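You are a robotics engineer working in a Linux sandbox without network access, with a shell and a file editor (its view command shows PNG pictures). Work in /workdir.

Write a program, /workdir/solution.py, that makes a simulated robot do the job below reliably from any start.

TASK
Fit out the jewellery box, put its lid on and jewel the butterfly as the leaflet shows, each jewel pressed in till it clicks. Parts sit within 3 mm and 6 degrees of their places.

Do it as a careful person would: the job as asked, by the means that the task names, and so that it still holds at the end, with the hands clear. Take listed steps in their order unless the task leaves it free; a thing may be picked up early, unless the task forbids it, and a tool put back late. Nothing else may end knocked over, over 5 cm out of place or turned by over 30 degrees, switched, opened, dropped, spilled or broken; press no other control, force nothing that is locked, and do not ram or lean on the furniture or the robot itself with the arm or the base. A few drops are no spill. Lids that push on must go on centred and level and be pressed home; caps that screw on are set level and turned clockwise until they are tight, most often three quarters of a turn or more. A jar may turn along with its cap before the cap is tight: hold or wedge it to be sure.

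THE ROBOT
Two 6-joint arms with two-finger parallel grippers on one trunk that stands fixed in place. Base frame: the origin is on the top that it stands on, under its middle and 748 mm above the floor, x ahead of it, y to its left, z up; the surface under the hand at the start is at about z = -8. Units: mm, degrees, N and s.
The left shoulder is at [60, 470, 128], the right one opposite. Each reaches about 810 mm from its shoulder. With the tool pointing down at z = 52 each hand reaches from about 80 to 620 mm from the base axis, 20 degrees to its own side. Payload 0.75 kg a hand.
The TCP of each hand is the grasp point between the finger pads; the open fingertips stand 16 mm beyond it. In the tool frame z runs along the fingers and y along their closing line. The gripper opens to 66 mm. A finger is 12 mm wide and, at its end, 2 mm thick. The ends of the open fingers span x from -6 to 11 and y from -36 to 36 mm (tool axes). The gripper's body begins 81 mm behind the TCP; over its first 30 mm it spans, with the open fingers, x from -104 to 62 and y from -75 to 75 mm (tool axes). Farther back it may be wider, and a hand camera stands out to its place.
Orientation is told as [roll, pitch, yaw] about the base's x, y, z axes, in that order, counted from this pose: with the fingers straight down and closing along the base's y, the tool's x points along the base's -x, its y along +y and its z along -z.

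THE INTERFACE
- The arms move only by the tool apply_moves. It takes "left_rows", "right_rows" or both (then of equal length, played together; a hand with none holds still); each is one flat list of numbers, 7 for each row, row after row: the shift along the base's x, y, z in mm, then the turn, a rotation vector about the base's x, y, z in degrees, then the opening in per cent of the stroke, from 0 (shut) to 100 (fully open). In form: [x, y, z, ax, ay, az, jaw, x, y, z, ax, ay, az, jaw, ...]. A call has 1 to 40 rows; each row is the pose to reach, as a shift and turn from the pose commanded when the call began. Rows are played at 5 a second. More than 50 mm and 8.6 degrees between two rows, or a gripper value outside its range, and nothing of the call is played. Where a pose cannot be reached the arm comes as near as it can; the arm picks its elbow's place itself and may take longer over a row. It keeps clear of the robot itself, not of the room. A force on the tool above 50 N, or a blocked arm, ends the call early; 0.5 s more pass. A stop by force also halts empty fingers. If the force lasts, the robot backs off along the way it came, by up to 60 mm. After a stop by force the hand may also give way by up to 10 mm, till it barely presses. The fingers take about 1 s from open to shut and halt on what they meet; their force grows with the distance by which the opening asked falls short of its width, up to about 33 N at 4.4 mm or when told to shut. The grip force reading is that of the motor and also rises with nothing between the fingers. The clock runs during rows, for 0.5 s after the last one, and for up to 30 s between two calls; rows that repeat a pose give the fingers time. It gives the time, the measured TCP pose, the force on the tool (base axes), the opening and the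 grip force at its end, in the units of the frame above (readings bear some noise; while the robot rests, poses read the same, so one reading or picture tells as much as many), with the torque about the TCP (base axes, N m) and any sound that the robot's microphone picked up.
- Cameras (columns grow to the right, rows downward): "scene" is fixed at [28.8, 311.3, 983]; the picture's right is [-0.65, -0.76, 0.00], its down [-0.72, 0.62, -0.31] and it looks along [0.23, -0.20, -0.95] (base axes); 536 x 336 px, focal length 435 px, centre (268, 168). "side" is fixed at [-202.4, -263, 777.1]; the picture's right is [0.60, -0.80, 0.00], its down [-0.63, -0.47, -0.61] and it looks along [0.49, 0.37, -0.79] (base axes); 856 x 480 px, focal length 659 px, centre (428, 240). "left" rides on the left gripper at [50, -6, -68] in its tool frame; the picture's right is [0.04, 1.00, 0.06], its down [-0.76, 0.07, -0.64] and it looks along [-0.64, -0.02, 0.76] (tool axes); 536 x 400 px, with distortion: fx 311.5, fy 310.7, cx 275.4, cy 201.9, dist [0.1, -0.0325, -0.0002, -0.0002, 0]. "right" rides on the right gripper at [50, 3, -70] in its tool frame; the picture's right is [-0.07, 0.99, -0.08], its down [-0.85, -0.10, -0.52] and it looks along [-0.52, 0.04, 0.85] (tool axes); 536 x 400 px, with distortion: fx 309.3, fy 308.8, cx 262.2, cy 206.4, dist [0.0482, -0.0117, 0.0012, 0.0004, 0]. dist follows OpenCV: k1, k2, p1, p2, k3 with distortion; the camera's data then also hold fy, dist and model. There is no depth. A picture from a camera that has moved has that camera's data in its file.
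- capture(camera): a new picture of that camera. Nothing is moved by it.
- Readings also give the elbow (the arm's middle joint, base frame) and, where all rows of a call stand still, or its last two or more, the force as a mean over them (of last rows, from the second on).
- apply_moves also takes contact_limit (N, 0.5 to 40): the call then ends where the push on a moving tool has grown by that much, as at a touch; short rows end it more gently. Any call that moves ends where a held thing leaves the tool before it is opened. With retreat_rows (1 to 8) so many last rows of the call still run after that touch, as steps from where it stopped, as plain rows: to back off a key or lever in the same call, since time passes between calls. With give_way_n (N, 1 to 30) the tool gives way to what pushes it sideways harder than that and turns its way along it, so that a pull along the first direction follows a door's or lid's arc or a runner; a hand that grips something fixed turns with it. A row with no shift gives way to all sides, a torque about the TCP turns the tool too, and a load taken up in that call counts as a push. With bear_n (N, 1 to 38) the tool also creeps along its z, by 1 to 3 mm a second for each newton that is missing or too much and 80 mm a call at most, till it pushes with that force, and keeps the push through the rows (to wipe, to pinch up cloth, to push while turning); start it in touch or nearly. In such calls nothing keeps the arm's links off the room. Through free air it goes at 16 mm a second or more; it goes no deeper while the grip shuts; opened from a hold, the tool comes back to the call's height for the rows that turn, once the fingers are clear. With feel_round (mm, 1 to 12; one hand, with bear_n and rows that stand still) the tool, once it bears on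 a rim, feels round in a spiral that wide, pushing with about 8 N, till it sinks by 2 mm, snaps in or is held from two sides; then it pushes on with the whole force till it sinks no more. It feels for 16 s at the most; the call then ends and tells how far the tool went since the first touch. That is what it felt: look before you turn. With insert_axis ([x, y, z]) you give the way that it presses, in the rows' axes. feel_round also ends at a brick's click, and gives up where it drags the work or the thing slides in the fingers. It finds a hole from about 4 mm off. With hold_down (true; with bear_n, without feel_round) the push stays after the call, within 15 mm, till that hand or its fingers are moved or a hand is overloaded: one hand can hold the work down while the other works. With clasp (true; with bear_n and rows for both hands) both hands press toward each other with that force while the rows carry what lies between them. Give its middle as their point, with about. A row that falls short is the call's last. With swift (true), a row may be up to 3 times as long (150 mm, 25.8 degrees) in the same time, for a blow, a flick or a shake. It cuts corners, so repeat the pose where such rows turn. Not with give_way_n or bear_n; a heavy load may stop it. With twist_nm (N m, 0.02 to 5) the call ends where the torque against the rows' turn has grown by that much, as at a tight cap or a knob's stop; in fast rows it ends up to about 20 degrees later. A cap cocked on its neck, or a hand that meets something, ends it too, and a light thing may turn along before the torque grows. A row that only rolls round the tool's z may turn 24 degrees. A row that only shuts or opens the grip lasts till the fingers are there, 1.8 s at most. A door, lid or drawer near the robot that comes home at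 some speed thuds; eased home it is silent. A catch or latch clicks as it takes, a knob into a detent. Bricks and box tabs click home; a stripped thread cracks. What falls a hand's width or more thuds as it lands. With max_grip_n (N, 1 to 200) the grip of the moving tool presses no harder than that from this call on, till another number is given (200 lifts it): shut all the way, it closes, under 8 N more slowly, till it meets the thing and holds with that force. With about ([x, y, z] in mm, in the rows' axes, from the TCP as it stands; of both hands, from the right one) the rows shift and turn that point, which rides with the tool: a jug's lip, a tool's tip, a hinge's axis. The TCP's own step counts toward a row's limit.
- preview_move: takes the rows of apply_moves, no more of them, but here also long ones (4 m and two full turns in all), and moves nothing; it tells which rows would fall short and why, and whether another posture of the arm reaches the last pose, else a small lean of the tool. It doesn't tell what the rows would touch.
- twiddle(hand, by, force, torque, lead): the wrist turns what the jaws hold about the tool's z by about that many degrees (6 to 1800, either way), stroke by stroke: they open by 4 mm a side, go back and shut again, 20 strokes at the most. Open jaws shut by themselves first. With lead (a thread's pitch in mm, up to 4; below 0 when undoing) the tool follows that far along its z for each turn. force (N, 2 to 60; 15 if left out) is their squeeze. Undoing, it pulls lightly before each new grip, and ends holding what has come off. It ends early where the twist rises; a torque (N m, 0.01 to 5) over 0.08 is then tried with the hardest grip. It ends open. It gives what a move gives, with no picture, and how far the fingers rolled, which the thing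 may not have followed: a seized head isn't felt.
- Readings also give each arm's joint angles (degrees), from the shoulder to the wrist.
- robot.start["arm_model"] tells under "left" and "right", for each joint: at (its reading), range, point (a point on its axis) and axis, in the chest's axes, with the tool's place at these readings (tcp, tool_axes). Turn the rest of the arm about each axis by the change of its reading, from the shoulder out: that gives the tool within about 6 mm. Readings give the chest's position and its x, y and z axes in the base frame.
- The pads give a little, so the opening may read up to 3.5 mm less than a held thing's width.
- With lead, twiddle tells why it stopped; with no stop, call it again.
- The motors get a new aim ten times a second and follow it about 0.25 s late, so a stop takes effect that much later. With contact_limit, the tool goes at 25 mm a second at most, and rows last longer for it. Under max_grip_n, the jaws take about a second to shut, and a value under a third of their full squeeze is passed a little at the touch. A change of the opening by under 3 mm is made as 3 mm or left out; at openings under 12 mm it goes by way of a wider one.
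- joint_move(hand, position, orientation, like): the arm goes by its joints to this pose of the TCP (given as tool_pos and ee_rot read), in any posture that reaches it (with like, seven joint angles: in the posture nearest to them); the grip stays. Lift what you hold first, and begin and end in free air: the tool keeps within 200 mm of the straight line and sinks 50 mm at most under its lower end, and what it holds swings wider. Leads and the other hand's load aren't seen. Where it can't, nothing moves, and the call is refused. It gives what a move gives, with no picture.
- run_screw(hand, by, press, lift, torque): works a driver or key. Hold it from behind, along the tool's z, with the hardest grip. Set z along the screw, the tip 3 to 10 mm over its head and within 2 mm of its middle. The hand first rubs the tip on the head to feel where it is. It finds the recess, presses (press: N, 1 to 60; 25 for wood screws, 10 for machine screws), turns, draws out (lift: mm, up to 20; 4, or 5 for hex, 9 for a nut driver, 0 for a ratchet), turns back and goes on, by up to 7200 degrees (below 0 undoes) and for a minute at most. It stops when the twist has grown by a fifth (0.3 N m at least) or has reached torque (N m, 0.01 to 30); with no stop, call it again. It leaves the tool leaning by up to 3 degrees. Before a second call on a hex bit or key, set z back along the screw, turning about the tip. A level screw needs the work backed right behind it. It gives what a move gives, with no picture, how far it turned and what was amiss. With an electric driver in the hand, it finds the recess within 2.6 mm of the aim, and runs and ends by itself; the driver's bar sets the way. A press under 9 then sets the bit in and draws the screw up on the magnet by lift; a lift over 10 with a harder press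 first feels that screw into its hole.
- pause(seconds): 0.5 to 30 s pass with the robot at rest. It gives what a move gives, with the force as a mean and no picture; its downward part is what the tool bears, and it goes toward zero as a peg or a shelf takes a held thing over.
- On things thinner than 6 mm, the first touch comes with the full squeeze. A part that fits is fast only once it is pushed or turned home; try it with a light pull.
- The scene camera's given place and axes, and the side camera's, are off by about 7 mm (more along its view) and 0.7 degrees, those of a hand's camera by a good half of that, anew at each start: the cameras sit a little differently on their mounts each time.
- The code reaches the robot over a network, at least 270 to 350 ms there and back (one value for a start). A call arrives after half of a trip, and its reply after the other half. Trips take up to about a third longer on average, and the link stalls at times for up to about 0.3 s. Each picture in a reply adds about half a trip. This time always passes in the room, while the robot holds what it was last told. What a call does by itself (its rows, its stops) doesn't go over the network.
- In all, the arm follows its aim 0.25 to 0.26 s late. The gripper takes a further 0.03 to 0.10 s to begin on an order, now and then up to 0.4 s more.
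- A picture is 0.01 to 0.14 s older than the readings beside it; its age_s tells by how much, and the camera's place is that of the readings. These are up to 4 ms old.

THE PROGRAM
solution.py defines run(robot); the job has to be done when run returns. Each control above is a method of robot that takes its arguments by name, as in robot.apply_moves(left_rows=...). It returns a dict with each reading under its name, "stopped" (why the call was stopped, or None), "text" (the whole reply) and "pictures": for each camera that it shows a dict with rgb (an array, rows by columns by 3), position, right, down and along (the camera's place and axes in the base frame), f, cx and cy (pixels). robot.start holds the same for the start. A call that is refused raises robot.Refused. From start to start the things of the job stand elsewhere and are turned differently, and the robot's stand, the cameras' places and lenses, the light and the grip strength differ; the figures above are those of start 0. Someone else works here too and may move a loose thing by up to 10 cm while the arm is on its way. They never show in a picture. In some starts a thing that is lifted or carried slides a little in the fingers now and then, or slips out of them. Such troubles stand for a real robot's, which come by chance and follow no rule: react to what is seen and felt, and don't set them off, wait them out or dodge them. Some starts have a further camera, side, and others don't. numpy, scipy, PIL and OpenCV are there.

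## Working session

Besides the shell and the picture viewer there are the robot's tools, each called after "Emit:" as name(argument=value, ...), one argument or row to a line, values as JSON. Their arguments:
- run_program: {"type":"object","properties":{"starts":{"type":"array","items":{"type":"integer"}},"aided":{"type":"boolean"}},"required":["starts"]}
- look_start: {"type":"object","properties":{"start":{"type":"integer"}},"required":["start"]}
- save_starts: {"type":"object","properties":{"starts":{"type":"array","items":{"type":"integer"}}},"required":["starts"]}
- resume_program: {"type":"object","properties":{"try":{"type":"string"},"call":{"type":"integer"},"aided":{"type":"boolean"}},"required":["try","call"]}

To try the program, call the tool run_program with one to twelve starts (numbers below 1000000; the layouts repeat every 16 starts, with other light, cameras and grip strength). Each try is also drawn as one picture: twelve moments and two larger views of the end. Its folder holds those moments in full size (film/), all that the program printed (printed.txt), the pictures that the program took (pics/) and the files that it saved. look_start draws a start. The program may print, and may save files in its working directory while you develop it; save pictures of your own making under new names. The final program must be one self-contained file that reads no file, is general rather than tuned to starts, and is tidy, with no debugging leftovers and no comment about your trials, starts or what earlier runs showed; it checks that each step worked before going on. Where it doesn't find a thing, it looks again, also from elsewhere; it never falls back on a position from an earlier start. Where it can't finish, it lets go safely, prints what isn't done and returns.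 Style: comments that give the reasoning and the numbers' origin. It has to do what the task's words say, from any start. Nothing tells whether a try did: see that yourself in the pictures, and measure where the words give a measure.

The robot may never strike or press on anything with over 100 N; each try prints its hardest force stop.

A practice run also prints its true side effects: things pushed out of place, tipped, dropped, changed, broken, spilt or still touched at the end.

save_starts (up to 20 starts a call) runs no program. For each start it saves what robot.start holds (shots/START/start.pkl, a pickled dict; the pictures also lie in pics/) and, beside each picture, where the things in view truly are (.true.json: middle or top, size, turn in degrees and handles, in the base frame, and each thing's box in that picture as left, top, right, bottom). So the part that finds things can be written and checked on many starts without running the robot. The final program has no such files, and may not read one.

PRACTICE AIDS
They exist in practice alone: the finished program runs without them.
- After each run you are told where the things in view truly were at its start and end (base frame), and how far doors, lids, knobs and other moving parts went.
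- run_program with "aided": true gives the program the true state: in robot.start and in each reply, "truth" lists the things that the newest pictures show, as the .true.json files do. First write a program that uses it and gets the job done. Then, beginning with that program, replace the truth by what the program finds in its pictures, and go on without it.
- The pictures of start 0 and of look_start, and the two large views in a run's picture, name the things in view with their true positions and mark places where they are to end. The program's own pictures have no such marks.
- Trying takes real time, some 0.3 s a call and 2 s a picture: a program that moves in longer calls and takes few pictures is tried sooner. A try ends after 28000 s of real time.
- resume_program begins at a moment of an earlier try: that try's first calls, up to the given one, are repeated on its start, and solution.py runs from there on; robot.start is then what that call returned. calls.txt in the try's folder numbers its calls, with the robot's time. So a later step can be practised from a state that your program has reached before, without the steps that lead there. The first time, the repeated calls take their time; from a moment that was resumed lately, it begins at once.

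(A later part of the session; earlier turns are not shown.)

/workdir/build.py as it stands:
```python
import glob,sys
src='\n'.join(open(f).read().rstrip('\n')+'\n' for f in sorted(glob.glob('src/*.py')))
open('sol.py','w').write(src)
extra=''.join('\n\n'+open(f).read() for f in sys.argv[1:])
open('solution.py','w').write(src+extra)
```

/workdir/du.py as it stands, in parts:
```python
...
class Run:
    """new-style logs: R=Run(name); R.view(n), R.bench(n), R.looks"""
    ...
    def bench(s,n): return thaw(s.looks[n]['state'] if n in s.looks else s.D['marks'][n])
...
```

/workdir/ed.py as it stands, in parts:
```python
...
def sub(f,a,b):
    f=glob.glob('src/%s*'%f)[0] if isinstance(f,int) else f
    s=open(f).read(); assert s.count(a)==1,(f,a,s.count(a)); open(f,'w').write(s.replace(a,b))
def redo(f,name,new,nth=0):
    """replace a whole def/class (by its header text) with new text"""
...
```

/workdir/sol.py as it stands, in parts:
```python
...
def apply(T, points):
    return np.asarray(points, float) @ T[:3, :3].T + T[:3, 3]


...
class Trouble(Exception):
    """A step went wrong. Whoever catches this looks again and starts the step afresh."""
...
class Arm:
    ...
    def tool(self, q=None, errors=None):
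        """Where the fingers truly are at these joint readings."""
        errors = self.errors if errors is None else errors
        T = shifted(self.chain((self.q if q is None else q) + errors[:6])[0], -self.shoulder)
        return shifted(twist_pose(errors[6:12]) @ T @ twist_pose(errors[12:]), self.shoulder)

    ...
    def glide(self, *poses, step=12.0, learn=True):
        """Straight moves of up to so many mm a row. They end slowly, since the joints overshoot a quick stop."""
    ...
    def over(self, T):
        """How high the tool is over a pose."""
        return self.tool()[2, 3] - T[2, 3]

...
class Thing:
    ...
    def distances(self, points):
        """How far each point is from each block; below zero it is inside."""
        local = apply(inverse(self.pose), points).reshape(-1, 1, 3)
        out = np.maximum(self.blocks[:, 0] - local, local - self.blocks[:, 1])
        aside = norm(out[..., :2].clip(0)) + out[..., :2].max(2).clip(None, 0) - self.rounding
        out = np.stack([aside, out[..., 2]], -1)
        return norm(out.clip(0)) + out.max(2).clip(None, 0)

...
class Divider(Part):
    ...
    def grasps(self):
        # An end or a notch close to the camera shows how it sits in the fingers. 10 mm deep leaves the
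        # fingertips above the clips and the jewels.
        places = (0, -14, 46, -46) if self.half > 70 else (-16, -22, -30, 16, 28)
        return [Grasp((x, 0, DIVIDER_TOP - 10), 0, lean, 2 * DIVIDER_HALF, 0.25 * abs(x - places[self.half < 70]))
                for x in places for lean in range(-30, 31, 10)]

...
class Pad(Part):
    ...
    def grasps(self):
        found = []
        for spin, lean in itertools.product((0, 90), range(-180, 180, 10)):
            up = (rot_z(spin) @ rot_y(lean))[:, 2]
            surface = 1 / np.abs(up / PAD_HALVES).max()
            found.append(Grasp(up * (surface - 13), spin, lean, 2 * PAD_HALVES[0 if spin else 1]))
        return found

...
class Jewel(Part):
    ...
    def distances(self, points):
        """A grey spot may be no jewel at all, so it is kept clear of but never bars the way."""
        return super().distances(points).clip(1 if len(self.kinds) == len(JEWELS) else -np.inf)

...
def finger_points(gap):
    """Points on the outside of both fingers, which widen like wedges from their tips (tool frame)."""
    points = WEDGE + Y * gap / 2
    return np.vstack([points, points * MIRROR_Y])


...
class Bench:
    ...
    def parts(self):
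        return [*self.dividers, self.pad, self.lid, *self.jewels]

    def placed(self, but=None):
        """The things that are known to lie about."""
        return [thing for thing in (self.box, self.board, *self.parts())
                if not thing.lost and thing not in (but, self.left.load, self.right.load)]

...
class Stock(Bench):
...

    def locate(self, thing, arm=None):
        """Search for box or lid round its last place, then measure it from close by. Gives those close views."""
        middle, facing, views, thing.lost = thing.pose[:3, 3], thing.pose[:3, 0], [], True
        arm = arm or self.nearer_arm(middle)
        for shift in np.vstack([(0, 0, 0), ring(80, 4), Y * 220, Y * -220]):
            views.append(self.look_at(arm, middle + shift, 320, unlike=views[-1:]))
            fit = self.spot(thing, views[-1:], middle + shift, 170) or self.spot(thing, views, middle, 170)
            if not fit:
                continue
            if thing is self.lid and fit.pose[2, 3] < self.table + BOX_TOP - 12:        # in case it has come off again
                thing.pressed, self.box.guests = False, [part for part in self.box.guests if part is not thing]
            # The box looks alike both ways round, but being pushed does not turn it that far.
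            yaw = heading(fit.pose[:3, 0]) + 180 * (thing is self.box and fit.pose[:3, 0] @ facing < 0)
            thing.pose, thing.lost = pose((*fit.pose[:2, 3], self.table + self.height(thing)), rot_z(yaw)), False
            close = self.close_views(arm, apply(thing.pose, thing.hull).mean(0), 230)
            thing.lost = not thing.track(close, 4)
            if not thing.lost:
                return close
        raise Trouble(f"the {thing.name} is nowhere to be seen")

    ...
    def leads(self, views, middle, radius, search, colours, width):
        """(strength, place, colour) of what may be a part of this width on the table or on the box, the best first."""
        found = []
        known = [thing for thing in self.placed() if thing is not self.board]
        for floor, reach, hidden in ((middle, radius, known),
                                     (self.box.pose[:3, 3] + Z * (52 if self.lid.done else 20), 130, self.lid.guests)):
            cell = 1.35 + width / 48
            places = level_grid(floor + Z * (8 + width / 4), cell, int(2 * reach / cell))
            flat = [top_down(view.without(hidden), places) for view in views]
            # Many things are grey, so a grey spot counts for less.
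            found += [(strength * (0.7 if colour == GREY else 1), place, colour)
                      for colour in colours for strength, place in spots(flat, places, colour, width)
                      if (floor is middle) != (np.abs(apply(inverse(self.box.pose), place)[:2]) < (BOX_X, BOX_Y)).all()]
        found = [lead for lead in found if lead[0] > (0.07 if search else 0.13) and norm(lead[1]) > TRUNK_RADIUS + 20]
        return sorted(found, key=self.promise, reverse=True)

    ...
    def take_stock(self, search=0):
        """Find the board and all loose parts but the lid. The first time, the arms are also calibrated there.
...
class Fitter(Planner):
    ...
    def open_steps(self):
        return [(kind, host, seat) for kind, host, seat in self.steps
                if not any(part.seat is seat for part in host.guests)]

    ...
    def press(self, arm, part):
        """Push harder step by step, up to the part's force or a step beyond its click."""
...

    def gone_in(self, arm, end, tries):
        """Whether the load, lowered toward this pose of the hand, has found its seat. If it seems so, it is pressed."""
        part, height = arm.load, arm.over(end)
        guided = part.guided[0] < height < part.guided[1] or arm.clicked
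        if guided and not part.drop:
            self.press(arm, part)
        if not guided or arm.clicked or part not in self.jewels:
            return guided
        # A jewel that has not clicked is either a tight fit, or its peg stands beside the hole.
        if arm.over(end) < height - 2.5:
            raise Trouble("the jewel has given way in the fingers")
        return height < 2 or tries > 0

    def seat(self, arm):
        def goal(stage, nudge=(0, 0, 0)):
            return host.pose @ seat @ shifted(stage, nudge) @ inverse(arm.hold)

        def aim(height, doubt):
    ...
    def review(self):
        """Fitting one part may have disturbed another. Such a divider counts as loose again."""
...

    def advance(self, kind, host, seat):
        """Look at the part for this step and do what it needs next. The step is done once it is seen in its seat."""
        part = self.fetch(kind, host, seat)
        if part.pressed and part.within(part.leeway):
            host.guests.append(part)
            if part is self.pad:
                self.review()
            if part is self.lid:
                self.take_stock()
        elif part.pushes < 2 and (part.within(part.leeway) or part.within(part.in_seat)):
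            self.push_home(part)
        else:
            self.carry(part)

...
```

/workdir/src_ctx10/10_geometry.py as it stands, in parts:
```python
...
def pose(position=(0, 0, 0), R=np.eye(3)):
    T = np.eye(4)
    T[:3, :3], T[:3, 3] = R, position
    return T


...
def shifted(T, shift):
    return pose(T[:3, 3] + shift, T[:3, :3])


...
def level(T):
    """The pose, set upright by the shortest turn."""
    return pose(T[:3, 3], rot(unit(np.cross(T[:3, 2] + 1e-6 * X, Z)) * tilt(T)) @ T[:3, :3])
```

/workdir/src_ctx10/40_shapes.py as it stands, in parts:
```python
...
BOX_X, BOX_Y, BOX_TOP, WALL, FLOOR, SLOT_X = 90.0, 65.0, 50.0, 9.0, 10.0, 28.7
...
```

```bash
cd /workdir && cat src/50_bench.py src/70_plan.py
```

```text
# ---------------------------------------------------------------------------------------------
# The bench: how the hands get about without touching anything, and how they are calibrated.
# ---------------------------------------------------------------------------------------------

CRUISE = 105.0           # of the lowest point of hand and load over the table; the lidded box is 82 mm high
TRUNK_RADIUS = 60.0


def finger_points(gap):
    """Points on the outside of both fingers, which widen like wedges from their tips (tool frame)."""
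    points = WEDGE + Y * gap / 2
    return np.vstack([points, points * MIRROR_Y])


WEDGE = np.array([(x, y, TIP[2] - back) for back in (0, 3, 6, 10, 15, 21, 28, 36, 45, 54)
                  for x in np.linspace(-3.5 - 0.36 * back, 7.5 + 0.2 * back, 4) for y in (0.1 * back, 2 + 0.44 * back)])


def hand_turn(yaw, lean=(0, 0, 0)):
    """The fingers pointing down, turned by the yaw and then leant by a rotation vector."""
    return rot(lean) @ rot_z(yaw) @ FINGERS_DOWN


class Bench:
    """The arms and the things, with the ways to look at those and to calibrate on them."""

    def __init__(self, robot):
        self.robot = robot
        self.left, self.right = self.arms = Arm(robot, "left"), Arm(robot, "right")
        self.working = None
        self.table = -5.0
        self.box, self.board, self.lid, self.pad = Box(), Board(), Lid(), Pad()
        self.dividers = [Divider("long divider", 80.5), Divider("short divider", 55.5), Divider("short divider", 55.5)]
        self.jewels = []
        self.sightings = []
        self.blanks = []         # places where a part was looked for in vain
        self.failures = []       # poses of a hand at which a grip or a fitting went wrong

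    def parts(self):
        return [*self.dividers, self.pad, self.lid, *self.jewels]

    def placed(self, but=None):
        """The things that are known to lie about."""
        return [thing for thing in (self.box, self.board, *self.parts())
                if not thing.lost and thing not in (but, self.left.load, self.right.load)]

    def gaps(self, points, but=None):
        """How near these points come to the trunk, to the leaflet and to each block of the things close by."""
        # The leaflet stands behind the kit and leans back; the wall here is a safe stand-in for it.
        behind = max([420] + [apply(thing.pose, thing.hull)[:, 0].max() + 15 for thing in self.placed()
                              if thing is but or thing not in self.jewels])
        gaps = [norm(points[:, :2]).min() - TRUNK_RADIUS, behind + (points @ (-1, 0, 0.5)).min() - 0.5 * self.table]
        for thing in self.placed(but):
            if norm(points - thing.pose[:3, 3]).min() < norm(thing.hull).max() + 60:
                gaps += list(thing.distances(points).min(0))
        return np.array(gaps)

    def hand_gaps(self, T, opening, but=None):
        """The same for a hand, and the table. The coarse points of its body count as 8 mm nearer."""
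        fingers, body = apply(T, finger_points(opening)), apply(T, HAND_POINTS)
        return np.r_[self.gaps(fingers, but), fingers[:, 2].min() - self.table + 2,
                     self.gaps(body, but) - 8, body[:, 2].min() - self.table - 8]

    def nearer_arm(self, point):
        return min(self.arms, key=lambda arm: norm(arm.shoulder - point))

    def lifted(self, arm, T):
        return shifted(T, Z * max(self.table + CRUISE - arm.lowest(T), 0))

    def park(self):
        if self.working:
            self.travel(self.working, pose((300, 1.15 * self.working.shoulder[1], 230), FINGERS_DOWN))
        self.working = None

    def travel(self, arm, T):
        """Bring a hand to a pose in free air, over the top of the things, while the other keeps out of the way."""
        if self.working is not arm:
            self.park()
        self.working = arm
        if not arm.aim_known:
            # It may have been stopped by the trunk; 190 mm from its axis the hand is free to turn.
            up = self.lifted(arm, arm.tool())
            arm.glide(up, shifted(up, unit(up[:3, 3] * (X + Y)) * max(190 - norm(up[:2, 3]), 0)), step=20)
            arm.rehome(arm.tool())
        start = arm.tool()
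        if norm((T - start)[:2, 3]) < 25 and np.abs(wrap(arm.joints_for(T) - arm.q)).max() < 15:
            return arm.glide(T, step=20)
        arm.swing(self.lifted(arm, start), self.lifted(arm, T), T)

    def viewpoints(self, arm, point, distance, aside=0.0):
        """Poses of a hand in reach, with their joints, from which its camera sees a point above the fingers."""
        sight = apply(arm.mount, unit((aside, -0.4 if arm.load else -0.22, 1)) * distance)
        leans = np.vstack([(0, 0, 0), ring(14, 6), ring(28, 8)])
        for yaw, lean in itertools.product(range(-180, 180, 20), leans):
            R = hand_turn(yaw, lean)
            T = pose(point - R @ sight, R)
            if arm.lowest(T) > self.table + (CRUISE if arm.load else 0.3 * min(distance, 200)) and arm.margin(T) > 3:
                yield T, arm.joints_for(T)

    def hidden(self, point, T, arm):
        """Whether something stands between a point and the camera of a hand at this pose."""
        way = unit((T @ arm.mount)[:3, 3] - point)
        return self.gaps(point + np.outer(np.arange(24, 100, 3), way)).min() < 2

    def look_at(self, arm, point, distance, way=-Z, unlike=()):
        """A picture of a point, taken about along a way, with little travel, and not from where others were."""
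        def cost(option):
            eye = (option[0] @ arm.mount)[:3, 3]
            crowd = sum(max(28 - angle_between(eye - point, view.pose[:3, 3] - point), 0) for view in unlike)
            return angle_between(point - eye, way) + 0.15 * np.abs(option[1] - arm.q).max() + 2 * crowd

        if arm.opening < STROKE and not arm.load:
            arm.jaws(STROKE)
        for stretch in (1, 1.25, 1.6, 2, 2.5):
            clear = (T for T, _ in sorted(self.viewpoints(arm, point, distance * stretch), key=cost)
                     if self.hand_gaps(T, STROKE).min() > 0.11 * min(distance, 200))
            options = list(itertools.islice(clear, 25))
            if options:
                self.travel(arm, min(options, key=lambda T: self.hidden(point, T, arm)))
                return arm.look().without([arm.load] if arm.load else [])
        raise Trouble(f"the {arm.name} camera cannot get a view of {np.round(point)}")

    def circle(self, arm, point, count):
        """Pictures of a point from poses as unlike each other as can be, so that every joint's error shows."""
        options = []
        for distance, aside in itertools.product(range(220, 500, 50), (0, 0.4, -0.4)):
            if (distance < 330 and not aside) or len(options) < 60:
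                options += [(T, q) for T, q in self.viewpoints(arm, point, distance, aside)
                            if angle_between((T @ arm.mount)[:3, 3] - point, Z) < 54
                            and self.hand_gaps(T, STROKE).min() > 24]
        if not options:
            return
        joints = np.array([q for _, q in options]) * (2, 1.5, 1, 2, 2, 1)
        chosen = [norm(joints - joints.mean(0)).argmin()]
        while len(chosen) < count:
            chosen.append(norm(joints[:, None] - joints[chosen]).min(1).argmax())
        for index in sorted(chosen, key=lambda index: joints[index, 5] * -np.sign(arm.q[5])):
            self.travel(arm, options[index][0])
            yield arm.look()

    def height(self, thing):
        """How high the origin of box or lid is over the table."""
        return 0.0 if thing is self.box else LID_ON_BOX if self.lid.pressed else LID_FACE

    def spot(self, thing, views, middle, radius):
        """The box or the lid in pictures whose own pose may be centimetres and degrees off; or None."""
        middle = np.r_[middle[:2], self.table + self.height(thing)]
        guesses = scan(views, thing.edges(Z * 1000), middle, radius, range(0, 360, 4), 4, 4)
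        fits = [fit_pose(views, thing.edges, T, (15, 15, 15, 4, 4, 4), COARSE, grid([0], [0], (-10, 0, 10)))
                for _, T in guesses]
        return best_fit([fit for fit in fits if fit.found > 170 - 8 * len(thing.guests)], 0.8)

    def sight(self, thing, view, middle, radius):
        fit = self.spot(thing, [view], middle, radius)
        if fit:
            self.sightings.append((thing, view, inverse(view.pose) @ fit.pose))
            thing.pose, thing.lost = level(fit.pose), False
        return fit

    def adjust(self):
        """Fit the arms' errors and the table's height so that box and lid lie level and alike in all pictures.

        True if all but one of them agree in the end; otherwise something was moved in between.
        """
        spread = np.r_[np.tile([1, 0.5, 0.5, 3, 3, 4, 6, 6, 6, 0.5, 0.5, 0.5, 2, 2, 2, 0.4, 0.4, 0.4], 2), 8]
        pairs = np.array([(i, j) for i, j in itertools.combinations(range(len(self.sightings)), 2)
                          if self.sightings[i][0] is self.sightings[j][0]], int).reshape(-1, 2)
        heights = [self.height(thing) for thing, _, _ in self.sightings]

        def misses(values, scale):
            self.left.errors, self.right.errors, (rise,) = np.split(values * spread, (18, 36))
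            self.table = rise - 5
            T = np.array([view.arm.tool(view.q) @ view.arm.mount @ seen for _, view, seen in self.sightings])
            places = np.c_[T[:, :2, 3], heading(T[:, :, 0].T)]
            apart = places[pairs[:, 0]] - places[pairs[:, 1]]
            apart[:, 2] = 2 * wrap(apart[:, 2], 180)
            # One picture gives a place to about 0.5 mm and a tilt to about 0.006.
            off = np.r_[(T[:, 2, 3] - heights - self.table) / 0.5, T[:, :2, 2].ravel() / 0.006, apart.ravel() / 1.5]
            return np.r_[np.sign(off) * scale * np.sqrt(np.log1p((off / scale) ** 2)), values]

        values = np.zeros(37)
        for scale in (20, 6, 1.5):
            best = least_squares(misses, values, args=(scale,), max_nfev=15, ftol=1e-4)
            values = best.x
        misses(values, scale)
        for arm, slope in zip(self.arms, np.split(best.jac / spread, (18, 36), axis=1)):
            arm.certainty = slope.T @ slope
        seen_at = {}
        for thing, view, seen in self.sightings:
            view.arm.register(view)
            T = view.pose @ seen
            thing.pose = pose((*T[:2, 3], self.table + self.height(thing)), rot_z(heading(T[:3, 0])))
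            seen_at.setdefault(thing, []).append(T[:2, 3])
        return sum((norm(places - np.median(places, 0)) > 5).sum() for places in seen_at.values()) < 2

    def polish(self, arm, views, things):
        """Refine an arm's errors on the edges of things that stand level, in pictures from all round."""
        def moved(k, values):
            *shift, yaw = values[18 + 4 * k:][:4]
            return things[k].pose @ pose(shift, rot_z(yaw))

        def place(view, k, values):
            return inverse(arm.tool(view.q, arm.errors + values[:18]) @ arm.mount) @ moved(k, values)

        views = [view for view in views if view.arm is arm]
        covariance = block_diag(np.linalg.inv(arm.certainty), *[np.diag([3, 3, 0.4, 2]) ** 2] * len(things))
        fit = fit_edges([(view, thing.edges, partial(place, view, k))
                         for view in views for k, thing in enumerate(things)], covariance, FINE)
        arm.errors = arm.errors + fit.values[:18]
        for k, thing in enumerate(things):
            thing.pose = moved(k, fit.values)
        for view in views:
            arm.register(view)

    def calibrate(self):
        """Find the errors of cameras and arms, and where box and lid lie."""
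        views = {arm: [] for arm in self.arms}
        for arm in self.arms:
            arm.rehome(shifted(arm.tool(), Z * 15))
            for opening in (20, 42, STROKE):
                arm.jaws(opening)
                views[arm].append(arm.look())
            arm.fit_mount(views[arm])
        self.working = self.right
        for _ in range(4):
            self.sightings, missing = [], [self.box, self.lid]
            for point in grid((280, 200, 340), (150, 400, 0, 570, 280, -150)):
                if missing:
                    view = self.look_at(self.left, point, 380)
                    missing = [thing for thing in missing if not self.sight(thing, view, point, 220)]
            if missing:
                raise Trouble(f"the {missing[0].name} is nowhere to be seen")
            # The left hand sees the box both before and after the right one, so a move in between would show.
            for arm, thing, count in ((self.left, self.lid, 6), (self.left, self.box, 8),
                                      (self.right, self.box, 10), (self.left, self.box, 2)):
                for view in self.circle(arm, thing.pose[:3, 3] + Z * 30 * (thing is self.box), count):
                    self.sight(thing, view, thing.pose[:3, 3], 130)
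                    views[arm].append(view)
            if self.adjust():
                for arm in self.arms:
                    arm.balance(views[arm])
                return
            self.left.errors = self.right.errors = np.zeros(18)
        raise Trouble("the pictures of box and lid do not agree")

# ---------------------------------------------------------------------------------------------
# Choosing hand and grip. Costs are in points; setting a part down to take it anew costs REGRASP.
# ---------------------------------------------------------------------------------------------

REGRASP = 30.0
Station = namedtuple("Station", "cost pose opening")       # a part's pose, and how far the fingers open there


class Planner(Stock):
    """Finds the cheapest way for a part to its seat: at once, or by way of the table."""

    def strain(self, arm, T):
        """The cost of an awkward posture, and of one that is within 50 mm or 50 degrees of a failure."""
        lean, slant = angle_between(T[:3, 2], -Z), abs(90 - angle_between(T[:3, 1], Z))
        margin = arm.margin(shifted(T, Z * 20)) if lean < 46 and slant < 30 else -1
        if margin <= 0:
            return np.inf
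        likeness = sum(max(1 - np.linalg.norm((T - failure) * (0.8, 0.8, 0.8, 0.02)), 0) for failure in self.failures)
        return 0.25 * lean + 0.4 * slant + 1.5 * max(12 - margin, 0) + 12 * likeness

    def best_station(self, arm, part, grasp, options, limit=np.inf):
        """Of some (cost, pose) for a part, that where the hand has the easiest posture and the most room."""
        best = Station(np.inf, None, None)
        for cost, T in sorted(((cost + self.strain(arm, T @ grasp.pose), T) for cost, T in options if cost < limit),
                              key=lambda option: option[0]):
            for slack, fine in ((5, 0), (2.5, 4)):
                if cost + fine < min(best.cost, limit):
                    gaps = self.hand_gaps(T @ grasp.pose, grasp.width + 2 * slack, part)
                    total = cost + fine + 0.6 * ((6 - gaps).clip(0) ** 2).sum()
                    if total < best.cost and gaps.min() > -2:
                        best = Station(total, T, grasp.width + 2 * slack)
        return best

    def at_seat(self, arm, part, grasp, turns):
        """The best way to get to a part's seat. The nearer the camera is to the host's middle, the more it sees."""
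        seats = [shifted(part.seat, Z * part.drop) @ pose(R=rot_z(yaw)) for yaw in turns]
        options = [(0.1 * norm(apply(T @ grasp.pose, 30 * X)[:2]), part.host.pose @ T) for T in seats]
        return self.best_station(arm, part, grasp, options if abs(grasp.lean) <= part.most_lean else [])

    def at_table(self, arm, part, grasp, spot, limit=np.inf):
        """The best way to set a part down at a spot, as nearly upright as the grip allows."""
        options = []
        for lean in range(-45, 46, 5):
            R = hand_turn(0, Y * lean) @ grasp.pose[:3, :3].T
            cost = REGRASP * (1 + part.turns_left(angle_between(R[:, 2], Z)))
            place = (*spot, self.table - (part.hull @ R[2]).min())
            for T in [pose(place, rot_z(yaw) @ R) for yaw in range(0, 360, 20) if cost < limit]:
                outline = np.vstack([part.hull * share for share in (0.25, 0.5, 0.75, 1)])
                options.append((cost + ((12 - self.gaps(apply(T, outline), part)).clip(0) ** 2).sum(), T))
        return self.best_station(arm, part, grasp, options, limit)

    def free_spot(self, arm, part):
        """A clear place on the table that both this hand and the one nearer to the seat can reach."""
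        seat = (part.host.pose @ part.seat)[:3, 3]
        # Beyond the board, which lies some 300 mm to the right of the box, are things that do not belong to the kit.
        places = grid(range(130, 400, 10), np.arange(self.box.pose[1, 3] - 340, 660, 10), [self.table + 8])
        gaps = [thing.distances(places).min(1) for thing in self.placed(part)]
        room = np.min([norm(places) - TRUNK_RADIUS, *gaps], 0)
        cost = 0.03 * (norm(part.hull[:, :2]).max() + 50 - room).clip(0) ** 2 + 0.03 * norm(places - part.pose[:3, 3])
        for user in (arm, self.nearer_arm(seat)):
            # With the fingers straight down an arm reaches from 170 to 585 mm.
            cost += 0.01 * (np.abs(norm((places - user.shoulder)[:, :2]) - 380) - 140).clip(0) ** 2
        return places[cost.argmin(), :2]

    def plan(self, part):
        """The hand, the grip and the station for picking a part up, and whether it then goes straight to its seat."""
        grasps = part.grasps()
        seatings = {(arm, grasp): self.at_seat(arm, part, grasp, part.symmetry).cost
                    for arm in self.arms for grasp in grasps}
        easiest = min(seatings.values())
        if easiest == np.inf:
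            raise Trouble(f"no hand reaches the seat of the {part.name}")
        best, choice = np.inf, None
        for arm in self.arms:
            spot = self.free_spot(arm, part)
            for grasp in sorted(grasps, key=lambda grasp: (grasp.cost, abs(grasp.lean))):
                start = self.best_station(arm, part, grasp, [(grasp.cost, T) for T in part.alike(part.pose)], best)
                if start.cost < best:
                    direct = seatings[arm, grasp] - easiest
                    onward = min(direct, self.at_table(arm, part, grasp, spot, min(direct, best - start.cost)).cost)
                    if start.cost + onward < best:
                        best, choice = start.cost + onward, (arm, grasp, start, onward == direct)
        if not choice:
            raise Trouble(f"no hand can get at the {part.name}")
        return choice
```

```bash
cd /workdir && grep -h "track lid 4" runs/02[3-8]_*/notes.txt | awk '{$1="";$2="";print}' | sed 's/\[ */[/' | awk '{print $8}' | sort -n | uniq -c | tr '\n' ';'; echo; grep -h "inspect.*\['lid'\].*off" runs/02[5-8]_*/notes.txt | sed 's/.*off//' | head -50 | paste - - -; cat dev_log.py | head -120
```

```text
      1 -2.3;      2 -1.8;      1 -1.6;      3 -1.2;      3 -1.;      1 -0.9;      3 -0.8;      1 -0.7;      3 -0.6;      4 -0.4;      3 -0.3;      3 -0.2;      7 -0.1;      4 -0.;      8 0.1;      4 0.2;      7 0.3;      3 0.4;      1 0.5;      1 0.6;      1 0.8;      1 1.6;      1 5.8;
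 [ 0.3  0.9  0.4 -0.  -0.2  0.1]	 [-0.9  0.7  0.2 -0.  -0.1 -0.1]	 [-0.5 -0.6  0.2 -0.1  0.2 -0. ]
 [ 1.3  1.1 -0.   0.3  0.  -0.1]	 [ 0.5  0.  -0.1  0.1  0.1 -0. ]	 [-0.6  0.7  0.2 -0.  -0.   0.2]
 [-0.1  0.7  0.3 -0.2 -0.1  0. ]	 [ 0.6  0.2 -0.2 -0.   0.   0.1]	 [-0.3  0.   0.   0.1 -0.1  0.1]
 [-0.2 -0.4 -0.   0.1 -0.1  0.1]	 [-0.4  0.1 -0.1  0.1 -0.1 -0.2]	 [-0.4  0.7 -0.5  0.2  0.  -0. ]
 [-0.7 -0.3 -0.  -0.2  0.1  0.2]	 [ 0.8  0.5 -0.1  0.2 -0.1  0. ]	 [-0.2  0.6 -0.2  0.2 -0.1  0. ]
 [-0.7  0.8 -0.2  0.1  0.1 -0. ]	 [ 0.1  0.8  0.1  0.2  0.  -0.1]	 [-0.7 -0.6  0.1  0.1  0.  -0. ]
 [-0.9  0.   0.   0.1 -0.1 -0.2]	 [-0.6  0.7 -0.  -0.1  0.  -0. ]	 [ 0.1  0.2  0.1  0.2 -0.3 -0. ]
 [-0.3  1.3  0.1  0.3  0.1  0.2]	 [ 0.3  0.8 -0.1  0.1 -0.   0. ]	 [ 0.4 -0.3  0.1 -0.  -0.1  0.2]
 [-0.8  0.4 -0.  -0.1  0.  -0. ]	 [-0.4  0.8 -0.3  0.2  0.1 -0.1]	 [-1.1  1.6  0.3  0.1  0.2 -0.1]
 [-0.1  0.4 -0.   0.3 -0.1  0.2]	 [-0.3 -0.1  0.1  0.2 -0.  -0.1]	 [-0.3 -0.4 -0.1  0.2  0.1 -0.1]
 [-0.4 -0.4 -0.1  0.1  0.  -0. ]	 [ 0.3  0.5 -0.3  0.2  0.1  0. ]	 [-0.1  0.8 -0.1 -0.1 -0.1  0.4]
 [ 0.9 -0.5 -0.2  0.  -0.   0. ]	 [ 0.1 -0.2 -0.  -0.   0.1 -0.1]	 [0.1 0.6 0.1 0.1 0.2 0.2]
import pickle, time, traceback, zlib, base64, io, sys
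np.set_printoptions(precision=1, suppress=True, linewidth=200)
LOG, MARKS, NOTES = [], {}, []
class Spy:
    def __init__(s, robot):
        s.r = robot; s.start = robot.start; s.Refused = robot.Refused; s.truth = robot.start.get('truth'); s.n = 0; s.t = 0
    def __getattr__(s, k):
        f = getattr(s.r, k)
        def g(**a):
            r = f(**a); s.n += 1; s.t = r.get('time_s', s.t)
            if k == 'capture': s.pic = r['pictures'][a['camera']]; s.truth = r.get('truth')
            else:
                LOG.append(dict(kind=k, n=s.n, args=a, tag=tags(), r={x: y for x, y in r.items() if x not in ('pictures', 'truth')}))
                for x in r['text'].split('\n'):
                    if 'heard' in x: note(x)
                if r['stopped']: note('STOPPED', r['stopped'], tags())
            return r
        return g
def tags():
    f = sys._getframe(2); tag = []
    while f and len(tag) < 7:
        if f.f_code.co_name not in ('wrapped', 'play', 'follow'): tag.append(f.f_code.co_name)
        f = f.f_back
    return tag
def note(*a):
    NOTES.append('%d %.0fs ' % (SPY.n, SPY.t) + ' '.join('%.2f' % x if isinstance(x, float) else str(x) for x in a))
_look = Arm.look
def look(self):
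    v = _look(self)
    p = dict(self.robot.pic); p['rgb'] = cv2.imencode('.png', np.asarray(p['rgb']))[1]
    v.n = self.robot.n
    LOG.append(dict(kind='look', n=self.robot.n, h=self.name, pic=p, truth=self.robot.truth, q=v.q, gap=v.gap, pose=v.pose, tag=tags(), state=freeze(BENCH)))
    return v
Arm.look = look
class Freezer(pickle.Pickler):
    def persistent_id(s, o):
        if isinstance(o, Spy): return 'SPY'
        if isinstance(o, View): return 'NOTHING'
        if isinstance(o, type) and globals().get(o.__name__) is o and o.__module__ == Arm.__module__: return o.__name__
class Thawer(pickle.Unpickler):
    def persistent_load(s, k): return globals().get(k)
def freeze(b):
    f = io.BytesIO(); s, b.sightings = b.sightings, []; Freezer(f).dump(b); b.sightings = s; return f.getvalue()
def mark(b, label=''):
    MARKS[b.robot.n] = freeze(b); note('MARK', label)
def dump(b):
    mark(b, 'end'); pickle.dump(dict(log=LOG, marks=MARKS), open('log.pkl', 'wb')); open('notes.txt', 'w').write('\n'.join(NOTES) + '\n')
def begin(robot):
    global SPY, BENCH
    SPY = Spy(robot)
    if 'RESUME' in globals():
        SPY.n = RESUME[0]; BENCH = Thawer(io.BytesIO(zlib.decompress(base64.b64decode(RESUME[1])))).load()
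    else: BENCH = Fitter(SPY)
    return BENCH
def tru(part):
    T = [t for t in SPY.truth or [] if t['name'].endswith(part.name)]
    if not T or part.pose is None: return ''
    t = min(T, key=lambda t: norm(t['centre'] - part.pose[:3, 3]))
    return 'TRUE %s %s y%d t%d' % (t['name'][:9], np.array(t['centre'], int), t['yaw'], t['tilt'])
def where(p): return 'None' if p.pose is None else '%s y%.0f t%.0f' % (p.pose[:3, 3], heading(p.pose[:3, 0]), tilt(p.pose))
def watch(cls, name, after, before=lambda *a, **k: None):
    f = getattr(cls, name)
    def wrapped(*a, **k):
        m = before(*a, **k); r = f(*a, **k); note(name, *after(r, m, *a, **k)); return r
    setattr(cls, name, wrapped)
_best_fit = best_fit
def best_fit(fits, least):
    global LAST
    f = _best_fit(fits, least); g = f or max(fits, key=lambda f: f.share, default=None)
    LAST = g and '%.2f/%d %s' % (g.share, g.found, g.values[:6]); return f
_trouble = Trouble.__init__
def trouble_init(s, *a): note('TROUBLE', *a); _trouble(s, *a)
Trouble.__init__ = trouble_init
watch(Thing, 'track', lambda r, m, t, v, d, *_: (t.name, d, r or 'FAILED', LAST))
watch(Stock, 'find_clasp', lambda r, m, b: (np.array([b.box.clasp_votes(v) * 10 for t, v, _ in b.sightings if t is b.box]),))
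watch(Part, 'in_host', lambda r, m, *a: (LAST,)); watch(Jewel, 'in_host', lambda r, m, *a: (LAST,))
watch(Arm, 'lower', lambda r, m, a, T, *_: ('from', m, 'to', (apply(a.tool(), TIP) - apply(T, TIP)) @ rot_z(heading(T[:3, 0])), 'push', a.push), lambda a, T, *_: (apply(a.tool(), TIP) - apply(T, TIP)) @ rot_z(heading(T[:3, 0])))
watch(Stock, 'inspect', lambda r, m, b, p, a: (a.name, r or 'FAILED', [k[:9] for k in p.kinds], where(p), tru(p), 'off %s' % p.off_seat() if p.host and norm(p.off_seat()[:3]) < 30 else ''))
watch(Stock, 'locate', lambda r, m, b, t, *a: (t.name, where(t), tru(t)))
watch(Stock, 'take_stock', lambda r, m, b, *a, **k: ('; '.join('%s %s' % (t.name, 'LOST' if t.lost else where(t)) for t in (b.board, *b.dividers) if not getattr(t, 'done', 0)), ' '.join('%s%d' % (j.pose[:2, 3].astype(int), len(j.kinds)) for j in b.jewels if not j.done)))
watch(Planner, 'plan', lambda r, m, b, p: (r[0].name, 'lean', r[1].lean, 'at', apply(r[1].pose, TIP), 'cost', r[2].cost, 'open', r[2].opening, 'direct' if r[3] else 'VIA TABLE', '%.1fs' % (time.process_time() - m)), lambda *a: time.process_time())
watch(Fitter, 'check_hold', lambda r, m, b, a, v, **k: ('gap', a.gap, LAST, '' if r else 'UNSEEN', 'slid', (a.hold - inverse(a.grasp.pose))[:3, 3], pose_twist(a.hold @ a.grasp.pose)[3:], tru(a.load)))
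watch(Fitter, 'press', lambda r, m, b, a, p: ('push', LOG[-2]['r'][a.name + '_wrist_force'][2], 'off', apply(inverse(p.host.pose @ p.seat), (a.tool() @ a.hold)[:3, 3] if a.load else apply(a.tool(), TIP) - Z * p.hull[:, 2].max()), 'clicks', int(a.clicked)))
watch(Fitter, 'push_home', lambda r, m, b, p: (p.name, 'ok' if p.pressed else 'JAMMED'))
watch(Bench, 'adjust', lambda r, m, b: (r or 'FAILED', len(b.sightings)))
```

```bash
cd /workdir && cp -r src src_ctx11 && cat ed.py mkres.py dev_run.py && cat > /tmp/e.py <<'EOF'
from ed import *
redo(80,'gone_in','''    def gone_in(self, arm, end, tries):
        """Whether the load, lowered toward this pose of the hand, has found its seat. If it seems so, it is pressed."""
        part, height = arm.load, arm.over(end)
        if part.guided[0] < height < part.guided[1] or arm.clicked:
            if not part.drop:
                self.press(arm, part)
            if arm.clicked or part not in self.jewels:
                return True
            # A jewel that has not clicked is either a tight fit, or its peg stands beside the hole.
            if arm.over(end) < height - 2.5:
                raise Trouble("the jewel has given way in the fingers")
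            if height < 2 or tries:
                return True
        # A peg on the edge of its hole may still snap in as the push eases. Going on up would then lift the lid.
        arm.glide(shifted(arm.tool(), Z * 2), learn=False)
        return arm.clicked
''')
sub(80,'''            host.guests.append(part)
            if part is self.pad:
                self.review()
            if part is self.lid:
                self.take_stock()
''','''            self.accept(part)
''')
sub(80,'''    def advance(self, kind, host, seat):
''','''    def accept(self, part):
        """Count a part as done, and see to what follows from that."""
        part.host.guests.append(part)
        if part is self.pad:
            self.review()
        elif part is self.lid:
            part.pose = level(part.loose_pose)       # the box may have been moved with it
            if not part.guests:
                self.take_stock()
        elif not self.open_steps():
            self.doubt_lid()

    def advance(self, kind, host, seat):
''')
sub(60,'''    def locate(self, thing, arm=None):
        """Search for box or lid round its last place, then measure it from close by. Gives those close views."""
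''','''    def doubt_lid(self):
        """Count the lid as loose till it is seen to be still home."""
        if self.lid.done:
            self.box.guests.remove(self.lid)
            self.box.pose[2, 3] = self.table

    def locate(self, thing, arm=None):
        """Search for box or lid round its last place, then measure it from close by. Gives those close views."""
        self.doubt_lid()
''')
sub(60,'''            if thing is self.lid and fit.pose[2, 3] < self.table + BOX_TOP - 12:        # in case it has come off again
                thing.pressed, self.box.guests = False, [part for part in self.box.guests if part is not thing]
''','''            if thing is self.lid:
                thing.pressed &= fit.pose[2, 3] > self.table + BOX_TOP - 12         # in case it has come off again
''')
EOF
python3 /tmp/e.py 2>&1 | tail; PYTHONPATH=. python3 /tmp/e.py; grep -n "def level" -A4 src/10_geometry.py; grep -n "LID_HOLES\|HANDLE" src/40_shapes.py; cat du.py | head -40
```

```text
import glob
def sub(f,a,b):
    f=glob.glob('src/%s*'%f)[0] if isinstance(f,int) else f
    s=open(f).read(); assert s.count(a)==1,(f,a,s.count(a)); open(f,'w').write(s.replace(a,b))
def redo(f,name,new,nth=0):
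    """replace a whole def/class (by its header text) with new text"""
    f=glob.glob('src/%s*'%f)[0] if isinstance(f,int) else f
    L=open(f).read().split('\n'); i=[k for k,l in enumerate(L) if l.strip().startswith(('def %s('%name,'class %s('%name,'class %s:'%name))][nth]
    ind=len(L[i])-len(L[i].lstrip()); j=i+1
    while j<len(L) and (not L[j].strip() or len(L[j])-len(L[j].lstrip())>ind): j+=1
    if new:
        while not L[j-1].strip(): j-=1
    open(f,'w').write('\n'.join(L[:i]+(new.strip('\n').split('\n') if new else [])+L[j:]))
# mkres.py run call -> res.py holding the state at that mark or look
import sys,pickle,zlib,base64
D=pickle.load(open(f'runs/{sys.argv[1]}/log.pkl','rb')); n=int(sys.argv[2])
st=D['marks'].get(n) or [l for l in D['log'] if l['n']==n][0]['state']
open('res.py','w').write('RESUME = %d, %r\n'%(n,base64.b64encode(zlib.compress(st))))
def run(robot):
    b = begin(robot)
    _advance = Fitter.advance; last = [None]
    class Enough(BaseException): pass
    def advance(s, kind, host, seat):
        k = [x[2] is seat for x in s.steps].index(True)
        if k >= globals().get('UPTO', 99): raise Enough
        if last[0] is None: note('table', b.table, b.left.errors, b.right.errors, where(b.box), tru(b.box))
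        if k != last[0]: mark(b); note('=====', k, kind)
        last[0] = k
        return _advance(s, kind, host, seat)
    Fitter.advance = advance
    try:
        try: b.work()
        except Enough: pass
        b.withdraw()
    except Exception: traceback.print_exc(file=sys.stdout)
    print('done', len(b.box.guests) + len(b.lid.guests), 'calls', SPY.n, 'cpu %.0f' % time.process_time())
    dump(b)
125:def level(T):
126-    """The pose, set upright by the shortest turn."""
127-    return pose(T[:3, 3], rot(unit(np.cross(T[:3, 2] + 1e-6 * X, Z)) * tilt(T)) @ T[:3, :3])
14:LID_HOLES = np.array([(side * x, y, 0) for x, y in ((30, 20), (26, -16), (58, 10), (62, 38), (50, -34))
18:HANDLE_BLOCK = ((-9, -36, 0), (9, 30, 23))
72:BUTTERFLY = join(wing_edges(), *[circle_edges(hole, HOLE_RADIUS, 12, -BRIGHTER) for hole in LID_HOLES])
76:    return unhidden(BUTTERFLY, eye, [HANDLE_BLOCK])
import pickle,cv2,numpy as np
np.set_printoptions(precision=2,suppress=True,linewidth=200)
def load(r): return pickle.load(open(f'runs/{r}/log.pkl','rb'))
def sheet(ims,cols,out='v/a.png',scale=1,labels=None):
    o=[]
    for i,im in enumerate(ims):
        im=np.ascontiguousarray(np.clip(im,0,255).astype(np.uint8))
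        if im.ndim==2: im=np.dstack([im]*3)
        if scale!=1: im=cv2.resize(im,None,fx=scale,fy=scale,interpolation=cv2.INTER_CUBIC if scale>1 else cv2.INTER_AREA)
        im=im.copy(); cv2.putText(im,str(labels[i] if labels is not None else i),(3,14),0,0.45,(255,0,0),1); o.append(im)
    H=max(i.shape[0] for i in o); W=max(i.shape[1] for i in o)
    o=[np.pad(i,((0,H-i.shape[0]),(0,W-i.shape[1]),(0,0))) for i in o]
    while len(o)%cols: o.append(o[0]*0)
    cv2.imwrite(out,np.vstack([np.hstack(o[i:i+cols]) for i in range(0,len(o),cols)])[...,::-1])
class FR:
    def __init__(s,st): s.start=st
def replay(run,start=None):
    """bench + views of a run (final errors)"""
    import sol
    D=load(run); s=int(run.split('start')[1].split('_')[0]) if start is None else start
    b=sol.Bench(FR(pickle.load(open(f'shots/{s%16}/start.pkl','rb')))); st=D['state']; b.table=st['table']
    for a in b.arms: vars(a).update(st['arms'][a.name])
    for a in b.arms:
        if len(a.errors)==15: a.errors=np.insert(a.errors,9,[0,0,0])
    for t,p in zip(b.things,st['poses']): t.pose=p
    V={}
    for l in D['log']:
        if l['kind']!='look': continue
        p=dict(l['pic']); p['rgb']=cv2.imdecode(p['rgb'],1); v=sol.View(p); v.arm=getattr(b,l['h']); v.q=l['q']; v.gap=l['gap']; v.arm.register(v); v.n=l['n']; v.tag=l['tag']; v.truth=l['truth']; V[v.n]=v
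    return b,V,D
def draw(v,items,s=1,r=10):
    from sol import apply,inverse
    im=cv2.resize(v.rgb,None,fx=s,fy=s,interpolation=cv2.INTER_CUBIC)
    for T,edges in items:
        P=edges(apply(inverse(T),v.pose[:3,3]))[0] if callable(edges) else edges
        for u in v.project(apply(T,P)): cv2.circle(im,tuple(np.round(((np.clip(u,-999,999)+.5)*s-.5)*16).astype(int)),r,(255,255,0),-1,cv2.LINE_AA,4)
    return im
def crop(im,v,p,w,s=1):
    u=v.project(np.asarray(p,float)); return cv2.getRectSubPix(np.float32(im),(int(w*s),int(w*s)),tuple(map(float,(u+.5)*s-.5)))
def world(b,D,V=None):Traceback (most recent call last):
  File "/tmp/e.py", line 19, in <module>
    sub(80,'''            host.guests.append(part)
    ~~~^^^^^^^^^^^^^^^^^^^^^^^^^^^^^^^^^^^^^^^^^^^
                if part is self.pad:
                ^^^^^^^^^^^^^^^^^^^^
    ...<3 lines>...
    ''','''            self.accept(part)
    ^^^^^^^^^^^^^^^^^^^^^^^^^^^^^^^^^^^^
    ''')
    ^^^^
  File "/workdir/ed.py", line 4, in sub
    s=open(f).read(); assert s.count(a)==1,(f,a,s.count(a)); open(f,'w').write(s.replace(a,b))
                             ^^^^^^^^^^^^^
AssertionError: ('src/80_fit.py', '            host.guests.append(part)\n            if part is self.pad:\n                self.review()\n            if part is self.lid:\n                self.take_stock()\n', 0)
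```

```bash
cd /workdir && export OMP_NUM_THREADS=1 && python3 - <<'EOF'
from ed import *
sub(60,'(52 if self.lid.done else 20), 130, self.lid.guests)):','(20 + 32 * self.lid.pressed), 130, self.lid.guests)):')
EOF
diff -r src src_ctx11 | head -120; python3 build.py dev_log.py dev_run.py; cat > t85.py <<'EOF'
import du,sol,numpy as np
R=du.Run('028_start171'); b=R.bench(924)
for g in b.lid.grasps():
    T=b.lid.pose@g.pose
    for op in (25,20):
        f=sol.apply(T,sol.finger_points(op))
        print(g.lean,op,np.array([j.distances(f).min() for j in b.lid.guests]))
EOF
python3 t85.py | head -12
```

```text
diff -r src/60_stock.py src_ctx11/60_stock.py
15,20d14
<     def doubt_lid(self):
<         """Count the lid as loose till it is seen to be still home."""
<         if self.lid.done:
<             self.box.guests.remove(self.lid)
<             self.box.pose[2, 3] = self.table
< 
23d16
<         self.doubt_lid()
31,32c24,25
<             if thing is self.lid:
<                 thing.pressed &= fit.pose[2, 3] > self.table + BOX_TOP - 12         # in case it has come off again
---
>             if thing is self.lid and fit.pose[2, 3] < self.table + BOX_TOP - 12:        # in case it has come off again
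>                 thing.pressed, self.box.guests = False, [part for part in self.box.guests if part is not thing]
89c82
<                                      (self.box.pose[:3, 3] + Z * (20 + 32 * self.lid.pressed), 130, self.lid.guests)):
---
>                                      (self.box.pose[:3, 3] + Z * (52 if self.lid.done else 20), 130, self.lid.guests)):
diff -r src/80_fit.py src_ctx11/80_fit.py
103,115c103,111
<         if part.guided[0] < height < part.guided[1] or arm.clicked:
<             if not part.drop:
<                 self.press(arm, part)
<             if arm.clicked or part not in self.jewels:
<                 return True
<             # A jewel that has not clicked is either a tight fit, or its peg stands beside the hole.
<             if arm.over(end) < height - 2.5:
<                 raise Trouble("the jewel has given way in the fingers")
<             if height < 2 or tries:
<                 return True
<         # A peg on the edge of its hole may still snap in as the push eases. Going on up would then lift the lid.
<         arm.glide(shifted(arm.tool(), Z * 2), learn=False)
<         return arm.clicked
---
>         guided = part.guided[0] < height < part.guided[1] or arm.clicked
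>         if guided and not part.drop:
>             self.press(arm, part)
>         if not guided or arm.clicked or part not in self.jewels:
>             return guided
>         # A jewel that has not clicked is either a tight fit, or its peg stands beside the hole.
>         if arm.over(end) < height - 2.5:
>             raise Trouble("the jewel has given way in the fingers")
>         return height < 2 or tries > 0
228,239d223
<     def accept(self, part):
<         """Count a part as done, and see to what follows from that."""
<         part.host.guests.append(part)
<         if part is self.pad:
<             self.review()
<         elif part is self.lid:
<             part.pose = level(part.loose_pose)       # the box may have been moved with it
<             if not part.guests:
<                 self.take_stock()
<         elif not self.open_steps():
<             self.doubt_lid()
< 
244c228,232
<             self.accept(part)
---
>             host.guests.append(part)
>             if part is self.pad:
>                 self.review()
>             if part is self.lid:
>                 self.take_stock()
-20 25 [10.64 10.64  0.    0.   29.94 29.94 41.7  41.7  21.04]
-20 20 [12.09 12.09  2.08  2.08 32.29 32.29 43.58 43.58 22.65]
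-10 25 [ 8.39  8.39  0.88  0.88 29.03 29.03 38.62 38.62 23.85]
-10 20 [10.05 10.05  2.81  2.81 31.23 31.23 40.5  40.5  25.66]
0 25 [ 6.58  6.58  2.13  2.13 27.88 27.88 35.   35.   26.41]
0 20 [ 7.84  7.84  3.85  3.85 30.17 30.17 36.83 36.83 28.11]
10 25 [ 4.71  4.71  4.33  4.33 27.59 27.59 31.85 31.85 29.4 ]
10 20 [ 5.95  5.95  5.69  5.69 29.9  29.9  33.81 33.81 31.16]
20 25 [ 2.74  2.74  5.72  5.72 27.25 27.25 28.59 28.59 31.74]
20 20 [ 4.16  4.16  7.35  7.35 29.58 29.58 30.4  30.4  33.5 ]
-20 25 [ 4.04  4.04  5.03  5.03 27.22 27.22 31.19 31.19 30.54]
-20 20 [ 5.47  5.47  6.73  6.73 29.57 29.57 32.94 32.94 32.25]
```

```bash
cd /workdir && export OMP_NUM_THREADS=1 && python3 - <<'EOF'
from ed import *
redo(50,'placed','''    def placed(self, but=None):
        """The things that are known to lie about, but for one and its guests."""
        moving = [self.left.load, self.right.load] + ([but, *but.guests] if but else [])
        return [thing for thing in (self.box, self.board, *self.parts()) if not thing.lost and thing not in moving]
''')
EOF
python3 mkres.py 028_start171 687 && python3 build.py dev_log.py res.py dev_run.py; for s in 160 162 164 166 167; do echo == $s; grep -n "TROUBLE\|STOPPED\|FAILED\|JAMMED\|pop" runs/028_start$s/notes.txt | cut -c1-170 | head -30; done
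```

```text
== 160
90:338 849s track lid 3 FAILED 0.12/24 [-0.2  1.   0.3 -0.   0.   0.5]
91:338 849s TROUBLE the lid is no longer where it was
94:350 872s inspect left FAILED ['lid'] [280.6 403.3   7.3] y5 t0 TRUE butterfly [307 456  10] y5 t0 
103:373 915s STOPPED stopped in row 5 (left hand): the held thing left the tool; the commanded pose is now the measured one ['swing', 'travel', 'aim', 'seat', 'carry', 'a
104:373 915s TROUBLE the left arm fell short: stopped in row 5 (left hand): the held thing left the tool; the commanded pose is now the measured one
115:405 975s STOPPED stopped in row 16 (left hand): the held thing left the tool; the commanded pose is now the measured one ['swing', 'travel', 'aim', 'seat', 'carry', '
116:405 975s TROUBLE the left arm fell short: stopped in row 16 (left hand): the held thing left the tool; the commanded pose is now the measured one
== 162
210:630 1451s inspect left FAILED ['small blu'] [546.1 132.3  13.2] y0 t0 TRUE large tea [306  49   8] y-93 t0 
211:634 1457s inspect left FAILED ['small blu'] [532.   31.8  13.2] y0 t0 TRUE large tea [306  49   8] y-93 t0 
217:655 1506s TROUBLE the fingers met something on their way to the jewel
222:671 1541s track jewel 3 FAILED 0.45/35 [ 1.2 -1.7 -0.   0.   0.   0.2]
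223:671 1541s TROUBLE the jewel is no longer where it was
226:683 1568s inspect left FAILED ['small blu'] [521.8  83.8  -0.5] y-179 t135 TRUE large tea [306  49   8] y-93 t0 
== 164
218:750 1605s track lid 3 FAILED 0.14/27 [-0.3  2.5  0.2  0.   0.  -4.9]
219:750 1605s TROUBLE the lid is no longer where it was
222:762 1631s inspect left FAILED ['lid'] [224.5 606.    9.7] y105 t0 TRUE butterfly [215 701  12] y105 t0 
== 166
217:683 1598s inspect left FAILED ['small blu'] [139.2 -41.7   5.7] y120 t1 TRUE small blu [178   0   4] y139 t180 
219:693 1628s inspect right FAILED ['small pin', 'small tea', 'small blu', 'large tea', 'large pur'] [ 265.8 -275.1   10.4] y0 t0 TRUE large pur [ 202 -210    5] y123 t18
220:697 1640s inspect right FAILED ['small pin', 'small tea', 'small blu', 'large tea', 'large pur'] [ 302.1 -290.4   10.4] y0 t0 TRUE large pur [ 202 -210    5] y123 t18
221:701 1652s inspect right FAILED ['small pin', 'small tea', 'small blu', 'large tea', 'large pur'] [ 348.5 -264.2   10.4] y0 t0 TRUE large pur [ 202 -210    5] y123 t18
222:706 1674s inspect left FAILED ['small pin', 'small tea', 'small blu', 'large tea', 'large pur'] [487.6 177.4  10.4] y0 t0 TRUE small tea [340 170  59] y-1 t0 
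223:710 1688s inspect left FAILED ['small pin', 'small tea', 'small blu', 'large tea', 'large pur'] [475.5  24.2  10.4] y0 t0 TRUE small pin [326 136  59] y-81 t0 
227:756 1819s TROUBLE the left arm fell short: out of reach
305:963 2291s TROUBLE the jewel has shifted in the fingers
== 167
194:592 1388s track jewel 3 FAILED 0.02/1 [-0.9 -0.3 -0.  -0.   0.  -0. ]
195:592 1388s TROUBLE the jewel is no longer where it was
198:604 1410s inspect left FAILED ['small blu'] [206.1  43.4   5.6] y0 t0 TRUE large pur [163  37   5] y-178 t0 
225:674 1569s inspect right FAILED ['small pin', 'small tea', 'small blu', 'large tea', 'large pur'] [ 259.8 -285.    11. ] y0 t0 TRUE large tea [ 194 -181   10] y-32 t0 
226:679 1588s inspect left FAILED ['small pin', 'small tea', 'small blu', 'large tea', 'large pur'] [429.1 249.4  11. ] y0 t0 TRUE small tea [313 249  59] y-28 t0 
227:684 1605s inspect right FAILED ['small pin', 'small tea', 'small blu', 'large tea', 'large pur'] [ 298.1 -307.2   11. ] y0 t0 TRUE large tea [ 194 -181   10] y-32 t0 
228:689 1618s inspect left FAILED ['small pin', 'small tea', 'small blu', 'large tea', 'large pur'] [247.8 272.4  63. ] y0 t0 TRUE small pin [277 252  59] y38 t0 
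229:697 1639s inspect left FAILED ['small pin', 'small tea', 'small blu', 'large tea', 'large pur'] [425.1 227.1  11. ] y0 t0 TRUE small tea [313 249  59] y-28 t0 
230:701 1650s inspect left FAILED ['small pin', 'small tea', 'small blu', 'large tea', 'large pur'] [342.6 266.3  63. ] y0 t0 TRUE small tea [313 249  59] y-28 t0 
231:709 1678s inspect left FAILED ['small pin', 'small tea', 'small blu', 'large tea', 'large pur'] [471.5 249.2  11. ] y0 t0 TRUE small tea [313 249  59] y-28 t0 
232:713 1691s inspect left FAILED ['small pin', 'small tea', 'small blu', 'large tea', 'large pur'] [568.3 239.2  11. ] y0 t0 TRUE small tea [313 249  59] y-28 t0 
233:722 1730s inspect left FAILED ['small pin', 'small tea', 'small blu', 'large tea', 'large pur'] [465.4  63.7  11. ] y0 t0 TRUE small blu [283  52   4] y40 t180 
```

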